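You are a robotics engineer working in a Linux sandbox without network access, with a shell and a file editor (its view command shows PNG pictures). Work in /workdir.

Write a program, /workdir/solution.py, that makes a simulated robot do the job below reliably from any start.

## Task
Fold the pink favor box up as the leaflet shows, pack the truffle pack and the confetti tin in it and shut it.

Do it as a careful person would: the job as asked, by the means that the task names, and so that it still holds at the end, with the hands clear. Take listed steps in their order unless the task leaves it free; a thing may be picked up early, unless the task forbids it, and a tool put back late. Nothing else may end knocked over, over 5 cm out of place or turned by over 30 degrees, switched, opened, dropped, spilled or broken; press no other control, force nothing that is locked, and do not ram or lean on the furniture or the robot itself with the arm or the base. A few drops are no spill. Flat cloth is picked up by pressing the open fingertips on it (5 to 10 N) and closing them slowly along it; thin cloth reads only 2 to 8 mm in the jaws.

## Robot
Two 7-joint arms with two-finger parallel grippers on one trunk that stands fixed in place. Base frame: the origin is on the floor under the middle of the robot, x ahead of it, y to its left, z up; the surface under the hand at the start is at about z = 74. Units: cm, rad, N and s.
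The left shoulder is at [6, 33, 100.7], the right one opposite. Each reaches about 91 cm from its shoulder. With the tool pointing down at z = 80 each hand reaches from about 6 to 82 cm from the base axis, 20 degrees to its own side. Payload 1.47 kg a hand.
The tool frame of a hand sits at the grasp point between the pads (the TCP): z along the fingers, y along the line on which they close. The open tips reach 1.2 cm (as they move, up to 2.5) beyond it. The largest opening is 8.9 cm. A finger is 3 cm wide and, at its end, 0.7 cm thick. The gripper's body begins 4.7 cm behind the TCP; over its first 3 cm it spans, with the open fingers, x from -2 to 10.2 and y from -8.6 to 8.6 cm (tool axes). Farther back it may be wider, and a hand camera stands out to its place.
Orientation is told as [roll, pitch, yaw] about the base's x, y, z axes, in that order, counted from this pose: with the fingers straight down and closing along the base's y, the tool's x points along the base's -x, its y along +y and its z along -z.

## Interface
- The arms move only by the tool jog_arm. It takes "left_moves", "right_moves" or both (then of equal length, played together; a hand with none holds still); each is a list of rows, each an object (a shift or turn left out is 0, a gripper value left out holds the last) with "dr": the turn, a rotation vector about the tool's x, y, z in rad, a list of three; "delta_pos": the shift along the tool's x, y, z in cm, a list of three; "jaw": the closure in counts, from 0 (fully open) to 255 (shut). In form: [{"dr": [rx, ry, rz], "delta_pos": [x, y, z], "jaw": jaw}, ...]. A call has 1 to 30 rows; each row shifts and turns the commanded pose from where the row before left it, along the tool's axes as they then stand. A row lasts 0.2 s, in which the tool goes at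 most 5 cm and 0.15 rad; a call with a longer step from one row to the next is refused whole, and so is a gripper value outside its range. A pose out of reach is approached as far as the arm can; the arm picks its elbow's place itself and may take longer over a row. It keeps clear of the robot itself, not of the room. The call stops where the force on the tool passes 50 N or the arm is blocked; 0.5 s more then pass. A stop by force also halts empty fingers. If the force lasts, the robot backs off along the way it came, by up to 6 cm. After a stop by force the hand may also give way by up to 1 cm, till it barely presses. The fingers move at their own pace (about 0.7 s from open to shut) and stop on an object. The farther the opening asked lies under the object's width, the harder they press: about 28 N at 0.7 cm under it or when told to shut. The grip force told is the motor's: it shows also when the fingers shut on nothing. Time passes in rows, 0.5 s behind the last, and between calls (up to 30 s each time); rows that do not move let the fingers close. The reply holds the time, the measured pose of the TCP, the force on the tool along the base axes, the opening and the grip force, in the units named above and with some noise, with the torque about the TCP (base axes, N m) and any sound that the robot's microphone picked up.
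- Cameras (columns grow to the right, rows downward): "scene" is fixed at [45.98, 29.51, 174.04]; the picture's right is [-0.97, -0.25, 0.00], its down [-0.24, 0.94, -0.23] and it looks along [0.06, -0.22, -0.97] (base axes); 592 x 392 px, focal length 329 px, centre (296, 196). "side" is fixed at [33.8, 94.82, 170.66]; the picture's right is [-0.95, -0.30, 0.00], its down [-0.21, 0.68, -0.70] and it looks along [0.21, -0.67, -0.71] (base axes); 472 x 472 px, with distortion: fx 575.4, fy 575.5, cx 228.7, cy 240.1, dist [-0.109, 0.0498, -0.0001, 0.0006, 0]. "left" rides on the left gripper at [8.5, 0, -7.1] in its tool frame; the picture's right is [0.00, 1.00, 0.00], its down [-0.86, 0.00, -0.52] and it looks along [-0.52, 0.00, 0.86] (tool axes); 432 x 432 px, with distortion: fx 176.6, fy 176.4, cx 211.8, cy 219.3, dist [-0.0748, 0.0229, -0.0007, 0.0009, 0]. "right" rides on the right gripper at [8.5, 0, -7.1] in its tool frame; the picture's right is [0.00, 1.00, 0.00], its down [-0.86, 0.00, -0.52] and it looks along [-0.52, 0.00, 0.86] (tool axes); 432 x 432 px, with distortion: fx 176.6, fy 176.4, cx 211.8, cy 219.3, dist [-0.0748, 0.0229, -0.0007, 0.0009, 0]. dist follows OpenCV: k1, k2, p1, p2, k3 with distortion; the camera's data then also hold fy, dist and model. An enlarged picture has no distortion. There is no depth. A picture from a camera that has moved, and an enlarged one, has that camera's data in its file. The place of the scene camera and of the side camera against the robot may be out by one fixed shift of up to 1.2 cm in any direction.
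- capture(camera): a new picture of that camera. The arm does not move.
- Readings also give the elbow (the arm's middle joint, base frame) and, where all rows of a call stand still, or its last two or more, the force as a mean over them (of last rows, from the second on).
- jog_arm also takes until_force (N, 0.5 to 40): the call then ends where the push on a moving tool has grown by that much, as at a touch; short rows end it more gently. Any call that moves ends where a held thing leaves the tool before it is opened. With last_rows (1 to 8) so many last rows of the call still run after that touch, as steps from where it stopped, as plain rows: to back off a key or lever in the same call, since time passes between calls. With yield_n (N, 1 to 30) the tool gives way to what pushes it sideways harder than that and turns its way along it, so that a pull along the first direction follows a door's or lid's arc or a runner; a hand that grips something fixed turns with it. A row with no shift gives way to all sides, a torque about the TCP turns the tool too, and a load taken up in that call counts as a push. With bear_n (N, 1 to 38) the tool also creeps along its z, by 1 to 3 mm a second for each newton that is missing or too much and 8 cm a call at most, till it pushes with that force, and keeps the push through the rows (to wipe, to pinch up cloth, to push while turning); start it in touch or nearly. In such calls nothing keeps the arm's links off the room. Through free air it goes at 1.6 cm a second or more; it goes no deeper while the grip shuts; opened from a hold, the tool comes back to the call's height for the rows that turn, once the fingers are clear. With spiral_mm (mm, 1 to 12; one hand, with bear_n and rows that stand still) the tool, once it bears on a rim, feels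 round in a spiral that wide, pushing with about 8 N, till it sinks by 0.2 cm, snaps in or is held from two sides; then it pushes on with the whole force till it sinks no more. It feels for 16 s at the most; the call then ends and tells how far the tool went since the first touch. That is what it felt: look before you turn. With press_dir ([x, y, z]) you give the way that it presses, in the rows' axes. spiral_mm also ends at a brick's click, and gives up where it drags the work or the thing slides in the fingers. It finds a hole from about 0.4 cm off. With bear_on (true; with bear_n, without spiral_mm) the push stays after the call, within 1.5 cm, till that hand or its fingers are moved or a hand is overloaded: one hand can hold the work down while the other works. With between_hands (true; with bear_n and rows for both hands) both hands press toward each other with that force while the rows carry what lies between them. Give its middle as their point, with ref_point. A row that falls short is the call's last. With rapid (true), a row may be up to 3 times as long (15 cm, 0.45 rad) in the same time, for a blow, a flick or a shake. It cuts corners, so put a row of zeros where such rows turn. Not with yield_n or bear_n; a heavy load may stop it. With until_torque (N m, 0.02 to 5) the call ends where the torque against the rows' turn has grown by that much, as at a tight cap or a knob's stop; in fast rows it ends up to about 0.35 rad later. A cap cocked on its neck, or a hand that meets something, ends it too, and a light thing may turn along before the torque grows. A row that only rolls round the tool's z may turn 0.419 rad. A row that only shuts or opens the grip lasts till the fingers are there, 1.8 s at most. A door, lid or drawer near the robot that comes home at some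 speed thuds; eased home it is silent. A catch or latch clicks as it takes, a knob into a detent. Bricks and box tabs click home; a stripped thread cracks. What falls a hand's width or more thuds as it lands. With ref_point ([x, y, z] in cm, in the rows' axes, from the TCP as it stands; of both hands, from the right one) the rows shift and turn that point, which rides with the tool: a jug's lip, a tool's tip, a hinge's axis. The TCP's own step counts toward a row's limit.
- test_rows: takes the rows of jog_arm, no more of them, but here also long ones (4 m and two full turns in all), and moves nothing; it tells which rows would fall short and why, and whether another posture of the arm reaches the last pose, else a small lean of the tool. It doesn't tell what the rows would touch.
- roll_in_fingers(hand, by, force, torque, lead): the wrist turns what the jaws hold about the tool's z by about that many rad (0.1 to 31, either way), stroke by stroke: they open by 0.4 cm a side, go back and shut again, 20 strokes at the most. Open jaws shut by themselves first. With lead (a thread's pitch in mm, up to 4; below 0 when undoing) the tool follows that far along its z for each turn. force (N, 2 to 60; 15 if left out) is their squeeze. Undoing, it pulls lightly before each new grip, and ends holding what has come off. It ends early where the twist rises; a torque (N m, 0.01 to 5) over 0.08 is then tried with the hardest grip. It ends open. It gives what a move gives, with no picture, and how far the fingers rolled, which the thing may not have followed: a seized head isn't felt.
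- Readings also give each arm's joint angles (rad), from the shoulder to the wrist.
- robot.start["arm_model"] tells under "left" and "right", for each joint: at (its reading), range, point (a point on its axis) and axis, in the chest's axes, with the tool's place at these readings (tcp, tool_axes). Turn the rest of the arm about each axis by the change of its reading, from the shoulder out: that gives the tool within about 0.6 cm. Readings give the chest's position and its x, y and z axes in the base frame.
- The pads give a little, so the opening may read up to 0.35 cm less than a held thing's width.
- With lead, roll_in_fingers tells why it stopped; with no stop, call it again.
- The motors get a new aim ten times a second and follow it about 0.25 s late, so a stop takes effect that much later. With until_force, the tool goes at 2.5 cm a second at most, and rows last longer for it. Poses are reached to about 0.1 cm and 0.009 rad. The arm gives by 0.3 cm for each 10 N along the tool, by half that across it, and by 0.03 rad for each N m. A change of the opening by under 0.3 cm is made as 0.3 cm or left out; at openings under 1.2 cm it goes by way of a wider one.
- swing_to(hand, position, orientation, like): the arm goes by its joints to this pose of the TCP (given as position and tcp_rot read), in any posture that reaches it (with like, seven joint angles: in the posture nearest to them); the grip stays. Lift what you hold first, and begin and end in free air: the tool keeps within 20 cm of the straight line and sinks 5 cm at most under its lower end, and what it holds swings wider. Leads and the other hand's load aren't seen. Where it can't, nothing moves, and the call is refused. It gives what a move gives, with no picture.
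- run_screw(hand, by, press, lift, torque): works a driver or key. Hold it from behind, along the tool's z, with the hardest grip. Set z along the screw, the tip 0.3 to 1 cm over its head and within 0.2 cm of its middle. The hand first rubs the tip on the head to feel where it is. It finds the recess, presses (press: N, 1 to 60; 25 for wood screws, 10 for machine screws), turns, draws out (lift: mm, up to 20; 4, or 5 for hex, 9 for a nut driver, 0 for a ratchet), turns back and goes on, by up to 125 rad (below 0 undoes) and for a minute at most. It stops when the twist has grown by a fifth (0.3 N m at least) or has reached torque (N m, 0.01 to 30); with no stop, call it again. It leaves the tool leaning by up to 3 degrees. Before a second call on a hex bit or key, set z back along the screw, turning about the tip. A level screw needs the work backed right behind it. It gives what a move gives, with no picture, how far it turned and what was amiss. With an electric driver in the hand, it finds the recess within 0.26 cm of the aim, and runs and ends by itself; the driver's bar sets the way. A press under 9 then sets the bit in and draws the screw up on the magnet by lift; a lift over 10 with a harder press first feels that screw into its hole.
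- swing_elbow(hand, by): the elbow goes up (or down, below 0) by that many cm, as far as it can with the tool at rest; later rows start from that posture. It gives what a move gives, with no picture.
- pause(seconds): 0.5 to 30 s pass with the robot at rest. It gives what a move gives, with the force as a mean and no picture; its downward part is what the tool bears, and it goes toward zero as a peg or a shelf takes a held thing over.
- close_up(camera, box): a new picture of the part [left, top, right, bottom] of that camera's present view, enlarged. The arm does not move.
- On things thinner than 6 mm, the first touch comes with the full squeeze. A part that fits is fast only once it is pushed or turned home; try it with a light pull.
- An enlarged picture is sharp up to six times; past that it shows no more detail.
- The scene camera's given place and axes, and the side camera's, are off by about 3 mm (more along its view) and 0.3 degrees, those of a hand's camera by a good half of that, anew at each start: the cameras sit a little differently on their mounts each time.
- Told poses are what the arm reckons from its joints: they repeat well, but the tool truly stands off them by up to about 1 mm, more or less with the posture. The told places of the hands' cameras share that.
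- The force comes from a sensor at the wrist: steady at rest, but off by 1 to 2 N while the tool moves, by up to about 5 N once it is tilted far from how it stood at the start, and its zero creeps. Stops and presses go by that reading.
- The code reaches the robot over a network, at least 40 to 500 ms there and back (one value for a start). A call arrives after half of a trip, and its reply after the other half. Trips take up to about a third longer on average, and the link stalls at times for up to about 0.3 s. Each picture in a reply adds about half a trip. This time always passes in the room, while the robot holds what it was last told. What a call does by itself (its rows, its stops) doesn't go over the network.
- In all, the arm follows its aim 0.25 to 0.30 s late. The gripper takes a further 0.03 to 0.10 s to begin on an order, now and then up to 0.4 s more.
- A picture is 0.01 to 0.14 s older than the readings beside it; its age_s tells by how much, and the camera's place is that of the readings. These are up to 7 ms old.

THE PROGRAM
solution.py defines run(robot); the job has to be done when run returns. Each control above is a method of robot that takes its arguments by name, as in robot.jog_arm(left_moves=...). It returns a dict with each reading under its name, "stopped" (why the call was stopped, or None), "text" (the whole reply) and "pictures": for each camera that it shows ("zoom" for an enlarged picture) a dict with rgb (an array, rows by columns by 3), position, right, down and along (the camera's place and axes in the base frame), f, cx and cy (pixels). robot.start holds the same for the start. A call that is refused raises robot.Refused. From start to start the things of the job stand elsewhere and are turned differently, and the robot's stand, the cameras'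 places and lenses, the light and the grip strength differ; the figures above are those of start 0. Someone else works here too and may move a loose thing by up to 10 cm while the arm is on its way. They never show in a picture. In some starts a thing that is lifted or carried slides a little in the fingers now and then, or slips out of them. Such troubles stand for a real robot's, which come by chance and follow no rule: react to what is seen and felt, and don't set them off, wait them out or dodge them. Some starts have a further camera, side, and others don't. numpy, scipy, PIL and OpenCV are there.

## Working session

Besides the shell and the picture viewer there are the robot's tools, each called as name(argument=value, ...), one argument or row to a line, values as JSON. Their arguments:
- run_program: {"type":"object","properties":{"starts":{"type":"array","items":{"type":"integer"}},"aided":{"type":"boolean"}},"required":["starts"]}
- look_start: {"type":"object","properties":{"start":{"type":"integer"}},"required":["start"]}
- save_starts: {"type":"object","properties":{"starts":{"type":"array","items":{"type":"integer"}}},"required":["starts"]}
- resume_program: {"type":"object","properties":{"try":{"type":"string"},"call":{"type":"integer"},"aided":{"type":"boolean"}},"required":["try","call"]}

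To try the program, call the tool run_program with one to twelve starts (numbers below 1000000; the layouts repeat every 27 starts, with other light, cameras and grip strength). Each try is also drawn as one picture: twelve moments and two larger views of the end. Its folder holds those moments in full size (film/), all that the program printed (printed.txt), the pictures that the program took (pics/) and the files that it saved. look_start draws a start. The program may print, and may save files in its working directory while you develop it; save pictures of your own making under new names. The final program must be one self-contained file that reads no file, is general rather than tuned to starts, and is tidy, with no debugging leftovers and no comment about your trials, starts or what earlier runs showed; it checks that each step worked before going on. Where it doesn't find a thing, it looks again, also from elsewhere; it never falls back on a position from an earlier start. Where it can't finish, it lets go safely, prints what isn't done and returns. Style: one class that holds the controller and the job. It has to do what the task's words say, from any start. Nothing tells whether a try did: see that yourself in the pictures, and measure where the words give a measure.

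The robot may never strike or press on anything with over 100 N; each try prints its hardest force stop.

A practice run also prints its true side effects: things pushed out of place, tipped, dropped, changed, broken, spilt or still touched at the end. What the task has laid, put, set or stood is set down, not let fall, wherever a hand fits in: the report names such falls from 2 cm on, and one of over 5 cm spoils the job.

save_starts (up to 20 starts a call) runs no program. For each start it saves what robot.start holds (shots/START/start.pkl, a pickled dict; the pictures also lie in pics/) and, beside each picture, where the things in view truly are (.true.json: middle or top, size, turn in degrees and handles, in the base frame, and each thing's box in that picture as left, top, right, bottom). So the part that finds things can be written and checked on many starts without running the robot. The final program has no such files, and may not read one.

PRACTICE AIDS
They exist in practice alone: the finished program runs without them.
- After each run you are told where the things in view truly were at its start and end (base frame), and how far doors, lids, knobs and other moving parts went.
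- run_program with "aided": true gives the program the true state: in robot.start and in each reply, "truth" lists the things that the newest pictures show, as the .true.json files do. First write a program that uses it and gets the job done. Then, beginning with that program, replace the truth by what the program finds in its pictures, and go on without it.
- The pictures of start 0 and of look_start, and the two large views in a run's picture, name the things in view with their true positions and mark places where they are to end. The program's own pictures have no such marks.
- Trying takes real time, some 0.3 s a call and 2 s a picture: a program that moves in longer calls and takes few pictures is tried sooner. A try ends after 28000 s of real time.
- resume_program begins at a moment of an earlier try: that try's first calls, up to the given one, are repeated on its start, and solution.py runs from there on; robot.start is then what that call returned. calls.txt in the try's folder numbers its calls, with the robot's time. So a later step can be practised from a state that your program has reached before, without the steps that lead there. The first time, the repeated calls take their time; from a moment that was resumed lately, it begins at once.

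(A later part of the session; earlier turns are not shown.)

View /workdir/tmp/a.png

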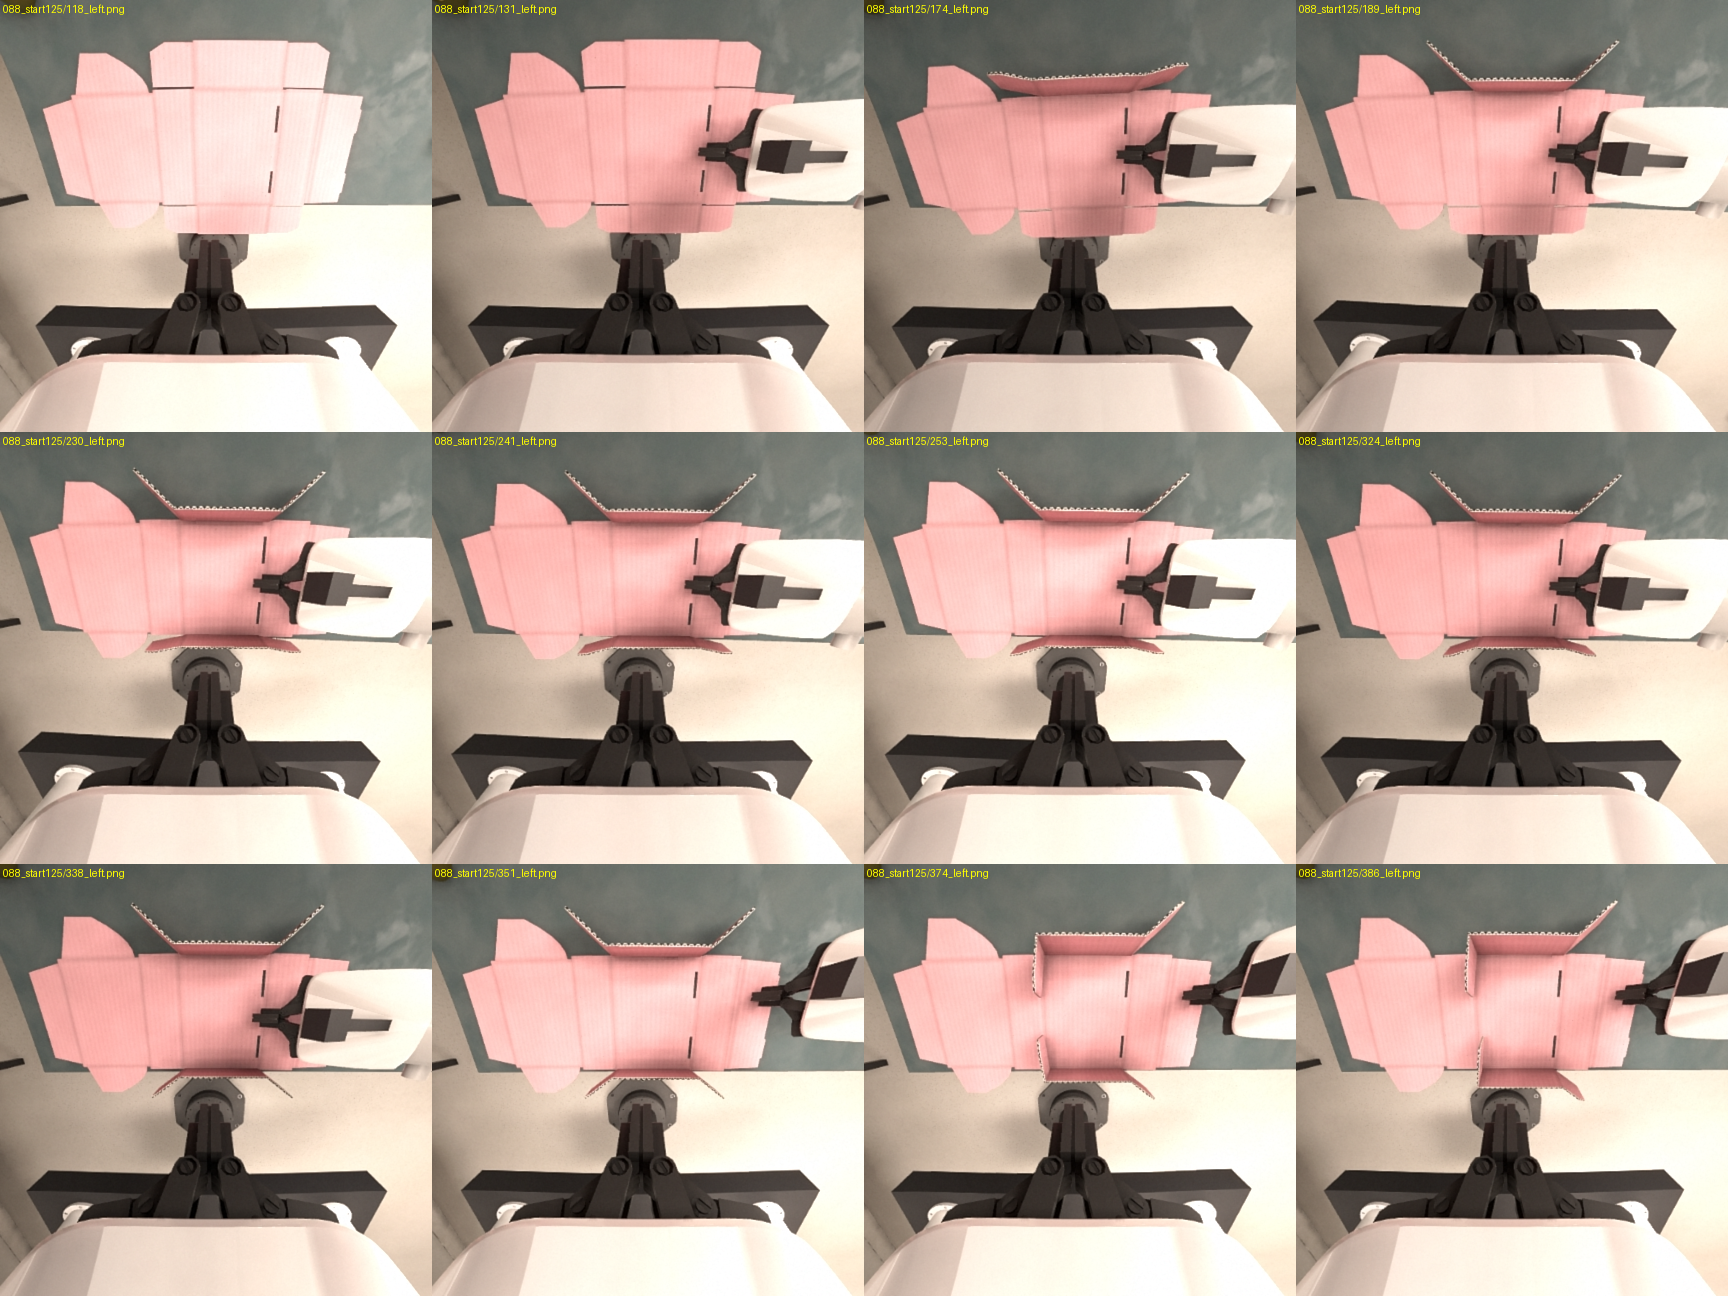

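```bash
cd /workdir && ls && cat /tmp/t.py && cat off.py && wc -l src/*.py solution.py && cat src/sight.py
```

```text
caps.py
clear.py
core.py
dev.py
e.py
edit.py
ends.py
geo.py
hk.py
joints.txt
kit.py
lay.py
lg.sh
log.txt
mis.py
mk.sh
mk2.sh
mont.py
off.py
ops.py
p.sh
pics
reg.py
res.py
res2.py
runs
sheet.py
shots
sing.py
solution.py
src
src_053
src_059
src_064
src_071
src_078
src_080
src_083
src_087
start0
t1.py
t10.py
t11.py
t12.py
t13.py
t14.py
t2.py
t3.py
t4.py
t5.py
t6.py
t7.py
t8.py
t9.py
tmp
tools_view.py
exec(open('/workdir/off.py').read())
def pic(d,n):
    f=glob.glob(f'{d}/pics/{int(n):03d}_*.png')[0]; p=json.load(open(f.replace('.png','.json'))); p['rgb']=np.array(Image.open(f).convert('RGB'))
    return BoxPacker.prepared(f.split('_')[-1][:-4],p)
d='/workdir/runs/078_start71'; j=J(17); P=[pic(d,k) for k in (97,100,104,109,112,116)]
j.search(P[1],np.arange(-8,9,4.0)); j.fit([P[1]],reaches=(2.5,2.0,1.2,.8,.5)); print('calib',j.fit(P,calibrate=True),j.box)
ims=[]
for n,name,exp in ((179,'far side',87.6),(194,'far side',90),(233,'far side',90),(308,'near side',87.6),(382,'near side',90),(454,'near side',90),(545,'near side',90)):
    loose=[name]+[k for k in PANELS if PANELS[k][0]==name]
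    j.folds[name]=exp
    p=pic(d,n)
    r=j.measure(p,loose,dict(j.folds),False)
    print(n,round(r[0],2),r[1],{k:round(j.folds[k]) for k in loose})
    ims.append(overlay(j,p,1))
save(ims,4)
import sys,time,glob,pickle,json
from PIL import Image
src=''.join(open(f'/workdir/src/{n}.py').read() for n in ('head','arm','sight','room','job'))
exec(src)
np.set_printoptions(suppress=True,precision=2,linewidth=150)
from tools_view import load,truth
class FR:
    def __init__(s,n=0): s.start=load(n)
def J(n=0): return BoxPacker(FR(n))
def pics(run):
    d=glob.glob(f'/workdir/runs/{run}*')[0] if run!='last' else sorted(glob.glob('/workdir/runs/*'))[-1]
    fs=[f for f in sorted(glob.glob(d+'/pics/*.png')) if '/000_' not in f]; ms=sorted(glob.glob(d+'/m*.pkl')); out=[]
    for f,m in zip(fs[len(fs)-len(ms):],ms):
        p=json.load(open(f.replace('.png','.json'))); p['rgb']=np.array(Image.open(f).convert('RGB')); m=pickle.load(open(m,'rb'))
        p=BoxPacker.prepared(m['camera'],p); p['m']=m; out.append(p)
    return out
def tpose(p):
    b=p['m']['truth']['pink favor box']; return np.array([*b['centre'][:2],b['yaw']])
def err(j,T):
    d=j.box-T; d[2]=(d[2]+180)%360-180; return d
def overlay(j,p,k=2):
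    im=cv2.resize(np.clip(p['rgb'],0,255).astype(np.uint8),None,fx=k,fy=k,interpolation=cv2.INTER_CUBIC); pl=j.placings(j.box,j.folds)
    for _,px,_ in j.faces(j.mounted(p),pl).values(): cv2.polylines(im,[np.round(((px+0.5)*k-0.5)*16).astype(np.int32)],True,(0,0,255),1,cv2.LINE_AA,4)
    f=j.contour(p,pl,0.4)
    if f:
        for q in f['seen']: cv2.circle(im,tuple(np.round((q+0.5)*k-0.5).astype(int)),1,(0,255,0),-1)
    return im
def save(ims,cols=3):
    H=max(i.shape[0] for i in ims); W=max(i.shape[1] for i in ims); ims=[np.pad(i,((0,H-i.shape[0]),(0,W-i.shape[1]),(0,0))) for i in ims]
    while len(ims)%cols: ims.append(ims[0]*0)
    Image.fromarray(np.vstack([np.hstack(ims[i:i+cols]) for i in range(0,len(ims),cols)]).astype(np.uint8)).save('/workdir/tmp/a.png')
def st(p,run=None,step='shutting'):
    j=J(); m=p['m']; j.mounts=m['mounts']; j.set_frame(m['box']); j.folds=dict(m['folds'])
    if run:
        s=pickle.load(open(glob.glob(f'/workdir/runs/{run}*')[0]+f'/s_{step}.pkl','rb')); j.bare,j.edge,j.end,j.items=s['bare'],s['edge'],s['end'],s['items']
    return j
def seen_ids(run,pat):
    L=open(glob.glob(f'/workdir/runs/{run}*')[0]+'/log.txt').read().split('\n')
    return [int(re.search(r'see#(\d+)',a).group(1)) for a,b in zip(L,L[1:]) if 'see#' in a and re.search(pat,a+'\n'+b)]
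   234 src/arm.py
   122 src/dev.py
     4 src/e.py
    26 src/f.py
    23 src/g.py
   164 src/head.py
   644 src/job.py
   126 src/room.py
   228 src/sight.py
     2 src/state.py
     4 src/tail.py
  1400 solution.py
  2977 total

    # Seeing the box

    def picture(self, camera):
        return self.prepared(camera, self.note(self.robot.capture(camera=camera))['pictures'][camera])

    @staticmethod
    def prepared(camera, picture):
        rgb = cv2.GaussianBlur(np.asarray(picture['rgb'], np.float32), (0, 0), 0.6)
        return {**picture, 'camera': camera, 'rgb': rgb, 'position': np.array(picture['position'], float),
                'axes': np.array([picture['right'], picture['down'], picture['along']], float).T}

    def mounted(self, picture, mount=None):
        """The picture with its camera's place corrected for how it sits on its mount."""
        mount = self.mounts[picture['camera']] if mount is None else mount
        return {**picture, 'position': picture['position'] + picture['axes'] @ mount[:3],
                'axes': picture['axes'] @ Rot.from_rotvec(mount[3:], degrees=True).as_matrix()}

    def top_view(self, picture, height):
        rows, columns = np.indices(MAP_SHAPE) / MAP_SCALE
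        points = np.stack([rows + MAP_CORNER[0], columns + MAP_CORNER[1], np.full(MAP_SHAPE, self.table + height)], -1)
        return sample(picture['rgb'], project(self.mounted(picture), points)[0])

    @staticmethod
    def pinkness(rgb, glare=0.06):
        """Red and blue over green, against the brightness; overexposed red adds as much as glare says."""
        r, g, b = np.moveaxis(rgb, -1, 0)
        return (0.8 * r + 0.2 * np.minimum(b, r) - g) / (r + g + 30) + glare * np.clip((r - 238) / 14, 0, 1)

    def placings(self, pose, folds):
        """For each panel, the rotation and shift that take its flat points to the base frame."""
        level, placings = (box_axes(pose[2]), np.array([pose[0], pose[1], self.table])), {}
        for name, (parent, outline, azimuth) in PANELS.items():
            spin = Rot.from_rotvec(heading(azimuth - 90) * folds[name], degrees=True).as_matrix()
            rotation, shift = placings.get(parent, level)
            placings[name] = rotation @ spin, shift + rotation @ (outline[0] - spin @ outline[0])
        return placings

    def outlines(self, pose):
        """The panels' corners in the base frame, folded as they are, with the box at this pose."""
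        return [PANELS[name][1] @ rotation.T + shift
                for name, (rotation, shift) in self.placings(pose, self.folds).items()]

    def surface(self):
        """Base-frame points along the edges of all panels."""
        return np.concatenate([dense(outline) for outline in self.outlines(self.box)])

    def faces(self, picture, placings):
        """For each panel, the flat outline of the face that it turns to the camera, and that face's pixels."""
        faces = {}
        for name, (rotation, shift) in placings.items():
            outline = PANELS[name][1]
            side = np.sign((picture['position'] - shift - rotation @ outline[0]) @ rotation[:, 2])
            outline = dense(outline + side * BOARD * UP)
            faces[name] = outline, *project(picture, outline @ rotation.T + shift)
        return faces

    def contour(self, picture, placings, reach):
        """Points on the model's silhouette, each with the nearest place across it where the picture's pink ends."""
        picture = self.mounted(picture)
        faces = self.faces(picture, placings)
        cover = painted([pixels for _, pixels, _ in faces.values()], picture['rgb'].shape[:2]).astype(np.float32)
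        names = np.concatenate([[name] * len(face[0]) for name, face in faces.items()])
        flat, pixels, depth = (np.concatenate(part) for part in zip(*faces.values()))
        before, after = (np.concatenate([unit(k * (np.roll(p, -k, 0) - p)) for _, p, _ in faces.values()])
                         for k in (-1, 1))
        normal = after[:, ::-1] * (1, -1)
        size = depth / picture['f']
        probe = np.maximum(0.45 / size, 2.0)[:, None, None] * normal[:, None] * [[-1], [1]]
        inner, outer = sample(cover, pixels[:, None] + probe).T
        normal *= np.sign(inner - outer)[:, None]
        keep = (np.abs(inner - outer) > 0.9) & ((before * after).sum(1) > 0.97) & (depth > 4)
        if not keep.any():
            return None
        names, flat, pixels, normal, size = (a[keep] for a in (names, flat, pixels, normal, size))

        span = np.maximum(reach / size, 2.0)
        steps = np.linspace(-1, 1, 61) * (span + 3)[:, None]
        colours = sample(picture['rgb'], pixels[:, None] + steps[..., None] * normal[:, None])
        lag = np.ceil(2.2 / (steps[:, 1] - steps[:, 0])).astype(int)[:, None]
        rows, columns = np.indices(steps.shape)
        inside, outside = colours[rows, np.maximum(columns - lag, 0)], colours[rows, np.minimum(columns + lag, 60)]
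        level = ((colours - (inside + outside) / 2) * unit(inside - outside)).sum(-1)
        paler = self.pinkness(outside) < 0.6 * self.pinkness(inside) - 0.02
        darker = (outside[..., 0] < 0.8 * inside[..., 0]) & (reach < 0.7)
        falls = ((level > 0) & (np.roll(level, -1, 1) <= 0) & (np.abs(steps) < span[:, None]) & (paler | darker)
                 & (np.linalg.norm(inside - outside, axis=-1) > 25) & (self.pinkness(inside) > 0.025))
        nearest = np.where(falls, np.abs(steps), np.inf).argmin(1)
        rows = np.flatnonzero(falls.any(1))
        a, b = level[rows, nearest[rows]], level[rows, nearest[rows] + 1]
        offset = steps[rows, nearest[rows]] + a / (a - b) * (steps[rows, 1] - steps[rows, 0])
        return {'names': names[rows], 'flat': flat[rows], 'normal': normal[rows], 'size': size[rows],
                'seen': pixels[rows] + offset[:, None] * normal[rows], 'asked': len(names)}

    def fit(self, pictures, loose=(), reaches=(1.2, 0.8, 0.5, 0.3), calibrate=False):
        """Match the model's pose, its loose folds and, if asked, the mounts; gives the share of the silhouette met."""
        cameras = sorted({picture['camera'] for picture in pictures}) if calibrate else []
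        prior = np.r_[self.box, [self.folds[name] for name in loose], np.zeros(6 * len(cameras))]
        spread = np.r_[1.0, 1.0, 3.0, [10.0] * len(loose),
                       [v for camera in cameras for v in [0.2 if camera in HANDS else 0.8] * 3 + [0.25] * 3]]

        def unpack(values):
            folds = {**self.folds, **dict(zip(loose, values[3:]))}
            return values[:3], folds, {**self.mounts, **dict(zip(cameras, values[3 + len(loose):].reshape(-1, 6)))}

        def misses(values):
            pose, folds, mounts = unpack(values)
            placings, result = self.placings(pose, folds), []
            for picture, found in matches:
                points = found['flat'].copy()
                for name, rows in found['rows'].items():
                    points[rows] = points[rows] @ placings[name][0].T + placings[name][1]
                pixels = project(self.mounted(picture, mounts[picture['camera']]), points)[0]
                result.append(((pixels - found['seen']) * found['normal']).sum(1) * found['size'])
            return np.concatenate(result)

        values = prior.copy()
        for reach in reaches:
            pose, folds, self.mounts = unpack(values)
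            matches = [(picture, self.contour(picture, self.placings(pose, folds), reach)) for picture in pictures]
            matches = [(picture, found) for picture, found in matches if found and len(found['names'])]
            if sum(len(found['names']) for _, found in matches) < 25:
                return 0.0
            for _, found in matches:
                found['rows'] = {name: found['names'] == name for name in set(found['names'])}
            noise = 3 * np.hypot(0.05, 0.4 * np.concatenate([found['size'] for _, found in matches]))
            for _ in range(3):
                miss = misses(values)
                slopes = np.stack([(misses(values + 0.01 * e) - miss) / 0.01 for e in np.eye(len(values))], 1)
                weight = 1 / (1 + (miss / (0.4 * reach)) ** 2) ** 2 / noise ** 2
                firmness = slopes.T @ (slopes * weight[:, None]) + np.diag(spread ** -2.0)
                values = values - np.linalg.solve(firmness, slopes.T @ (weight * miss) + (values - prior) / spread ** 2)
        pose, self.folds, self.mounts = unpack(values)
        self.set_frame(pose)
        met = np.abs(misses(values)) < max(0.6 * reaches[-1], 0.3)
        return met.sum() / sum(found['asked'] for _, found in matches)

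    def gauge(self, picture, name):
        """Set one fold to the angle, near or far from the expected one, at which the model best covers the pink.

        The gripper's white body, at the foot of a hand camera's picture, tells the camera's colour cast."""
        picture = self.mounted(picture)
        rgb, column = picture['rgb'], int(picture['cx'])
        pink = self.pinkness(rgb, 0.0)
        pink -= 0.015 + max(np.median(pink[-45:-5, column - 60:column + 60]), 0.0)
        pink = np.clip(pink / 0.03, -1.0 * (rgb[..., 0] < 245), 1) * (rgb.max(-1) > 45)
        pixel_area = (np.linalg.norm(picture['position'] - self.origin) / picture['f']) ** 2

        def merit(angle):
            faces = self.faces(picture, self.placings(self.box, {**self.folds, name: angle}))
            cover = painted([pixels for _, pixels, _ in faces.values()], pink.shape)
            return (cover * pink).sum() * pixel_area - 0.06 * abs(angle - self.folds[name])
        self.folds[name] = max([self.folds[name], *range(-48 * ('ear' in name.split()), 111, 6)], key=merit)

    def search(self, picture, yaws):
        """Find the box anywhere in the top view by its pink footprint."""
        height = 3.0 if any(self.folds.values()) else 0.3
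        pink = np.nan_to_num(self.pinkness(self.top_view(picture, height)))
        score = np.clip((pink - 0.045) / 0.02, -1, 1).astype(np.float32)[::2, ::2]
        best = -np.inf, None
        for yaw in yaws:
            shape = painted([(outline[:, 1::-1] + 33) * MAP_SCALE / 2 for outline in self.outlines((0, 0, yaw))],
                            (33 * MAP_SCALE + 1,) * 2)
            rim = cv2.dilate(shape, np.ones((7, 7), np.uint8)) - shape
            match = cv2.filter2D(score, -1, (shape - 1.0 * rim).astype(np.float32), borderType=cv2.BORDER_CONSTANT)
            cell = np.unravel_index(match.argmax(), match.shape)
            best = max(best, (match.max(), (*(MAP_CORNER + np.array(cell) * 2 / MAP_SCALE), yaw)))
        self.set_frame(best[1])

    def look(self, hand, point, height, camera=0.0, lean=10.0):
        """A picture by the hand's camera from straight above a box point."""
        attitude = stance(camera, camera + 180, lean)
        tips = np.array([*point[:2], height]) - attitude @ (8.5, 0.0, -7.1 - tip_reach(0.0))
        self.travel(hand, self.place(tips, attitude))
        self.wait(0.5)
        return self.picture(hand)

    def overviews(self):
        """Pictures of the whole table, one after the other: by the scene camera, then by each hand."""
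        for hand in HANDS:
            self.stand_by(hand)
        yield self.picture('scene')
        for hand, y in zip(HANDS, (18.0, -18.0)):
            picture = self.look(hand, self.local(np.array([50.0, y, 0.0])), 40, self.azimuth(0.0), 30)
            self.stand_by(hand)
            yield picture

    def find_box(self, yaws):
        former = self.box
        for picture in self.overviews():
            self.search(picture, yaws)
            if self.fit([picture], reaches=(2.5, 2.0, 1.2, 0.8, 0.5)) > 0.45:
                return picture
        self.set_frame(former)
        raise RuntimeError('the box was not found')

    def measure(self, picture, loose, folds, calibrate):
        """Fit the pose and the loose folds anew; gives the share of the silhouette met, the pose and the folds."""
        self.folds = dict(folds)
        self.fit([picture], reaches=(2.0, 1.2, 0.8))
        for name in loose:
            if name != 'base':
                self.gauge(picture, name)
        return self.fit([picture], loose, calibrate=calibrate), self.box, self.folds

    def locate(self, hand, loose=(), above=(0, 4), height=30, lean=10):
        """Look at the box and measure its pose and the loose folds; search for it where it may have moved."""
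        pose, folds, raw = self.box, dict(self.folds), not self.mounts[hand].any()
        good, fair = (0.45, 0.45) if self.touch else (0.8, 0.55)
        for attempt in range(3):
            picture = self.look(hand, np.add(above, (-3 * (attempt == 2), 0)), height, lean=lean)
            results = [self.measure(picture, loose, folds, raw)]
            if results[0][0] < good:
                self.folds = dict(folds)
                self.search(picture, pose[2] + np.arange(-40, 41, 4.0))
                results.append(self.measure(picture, loose, folds, raw))
            met, found, self.folds = max(results, key=lambda result: result[0])
            if met > fair:
                self.set_frame(found)
                if self.touch and np.linalg.norm((found - pose) * (1, 1, 0.25)) > 2.5:
                    raise RuntimeError('the box has moved')
                return picture
            self.set_frame(pose)
            self.folds = dict(folds)
            if attempt == 0 and not self.touch:
                self.find_box(pose[2] + np.arange(-60, 61, 4.0))
                pose = self.box
        raise RuntimeError('the box does not look as it should')
```

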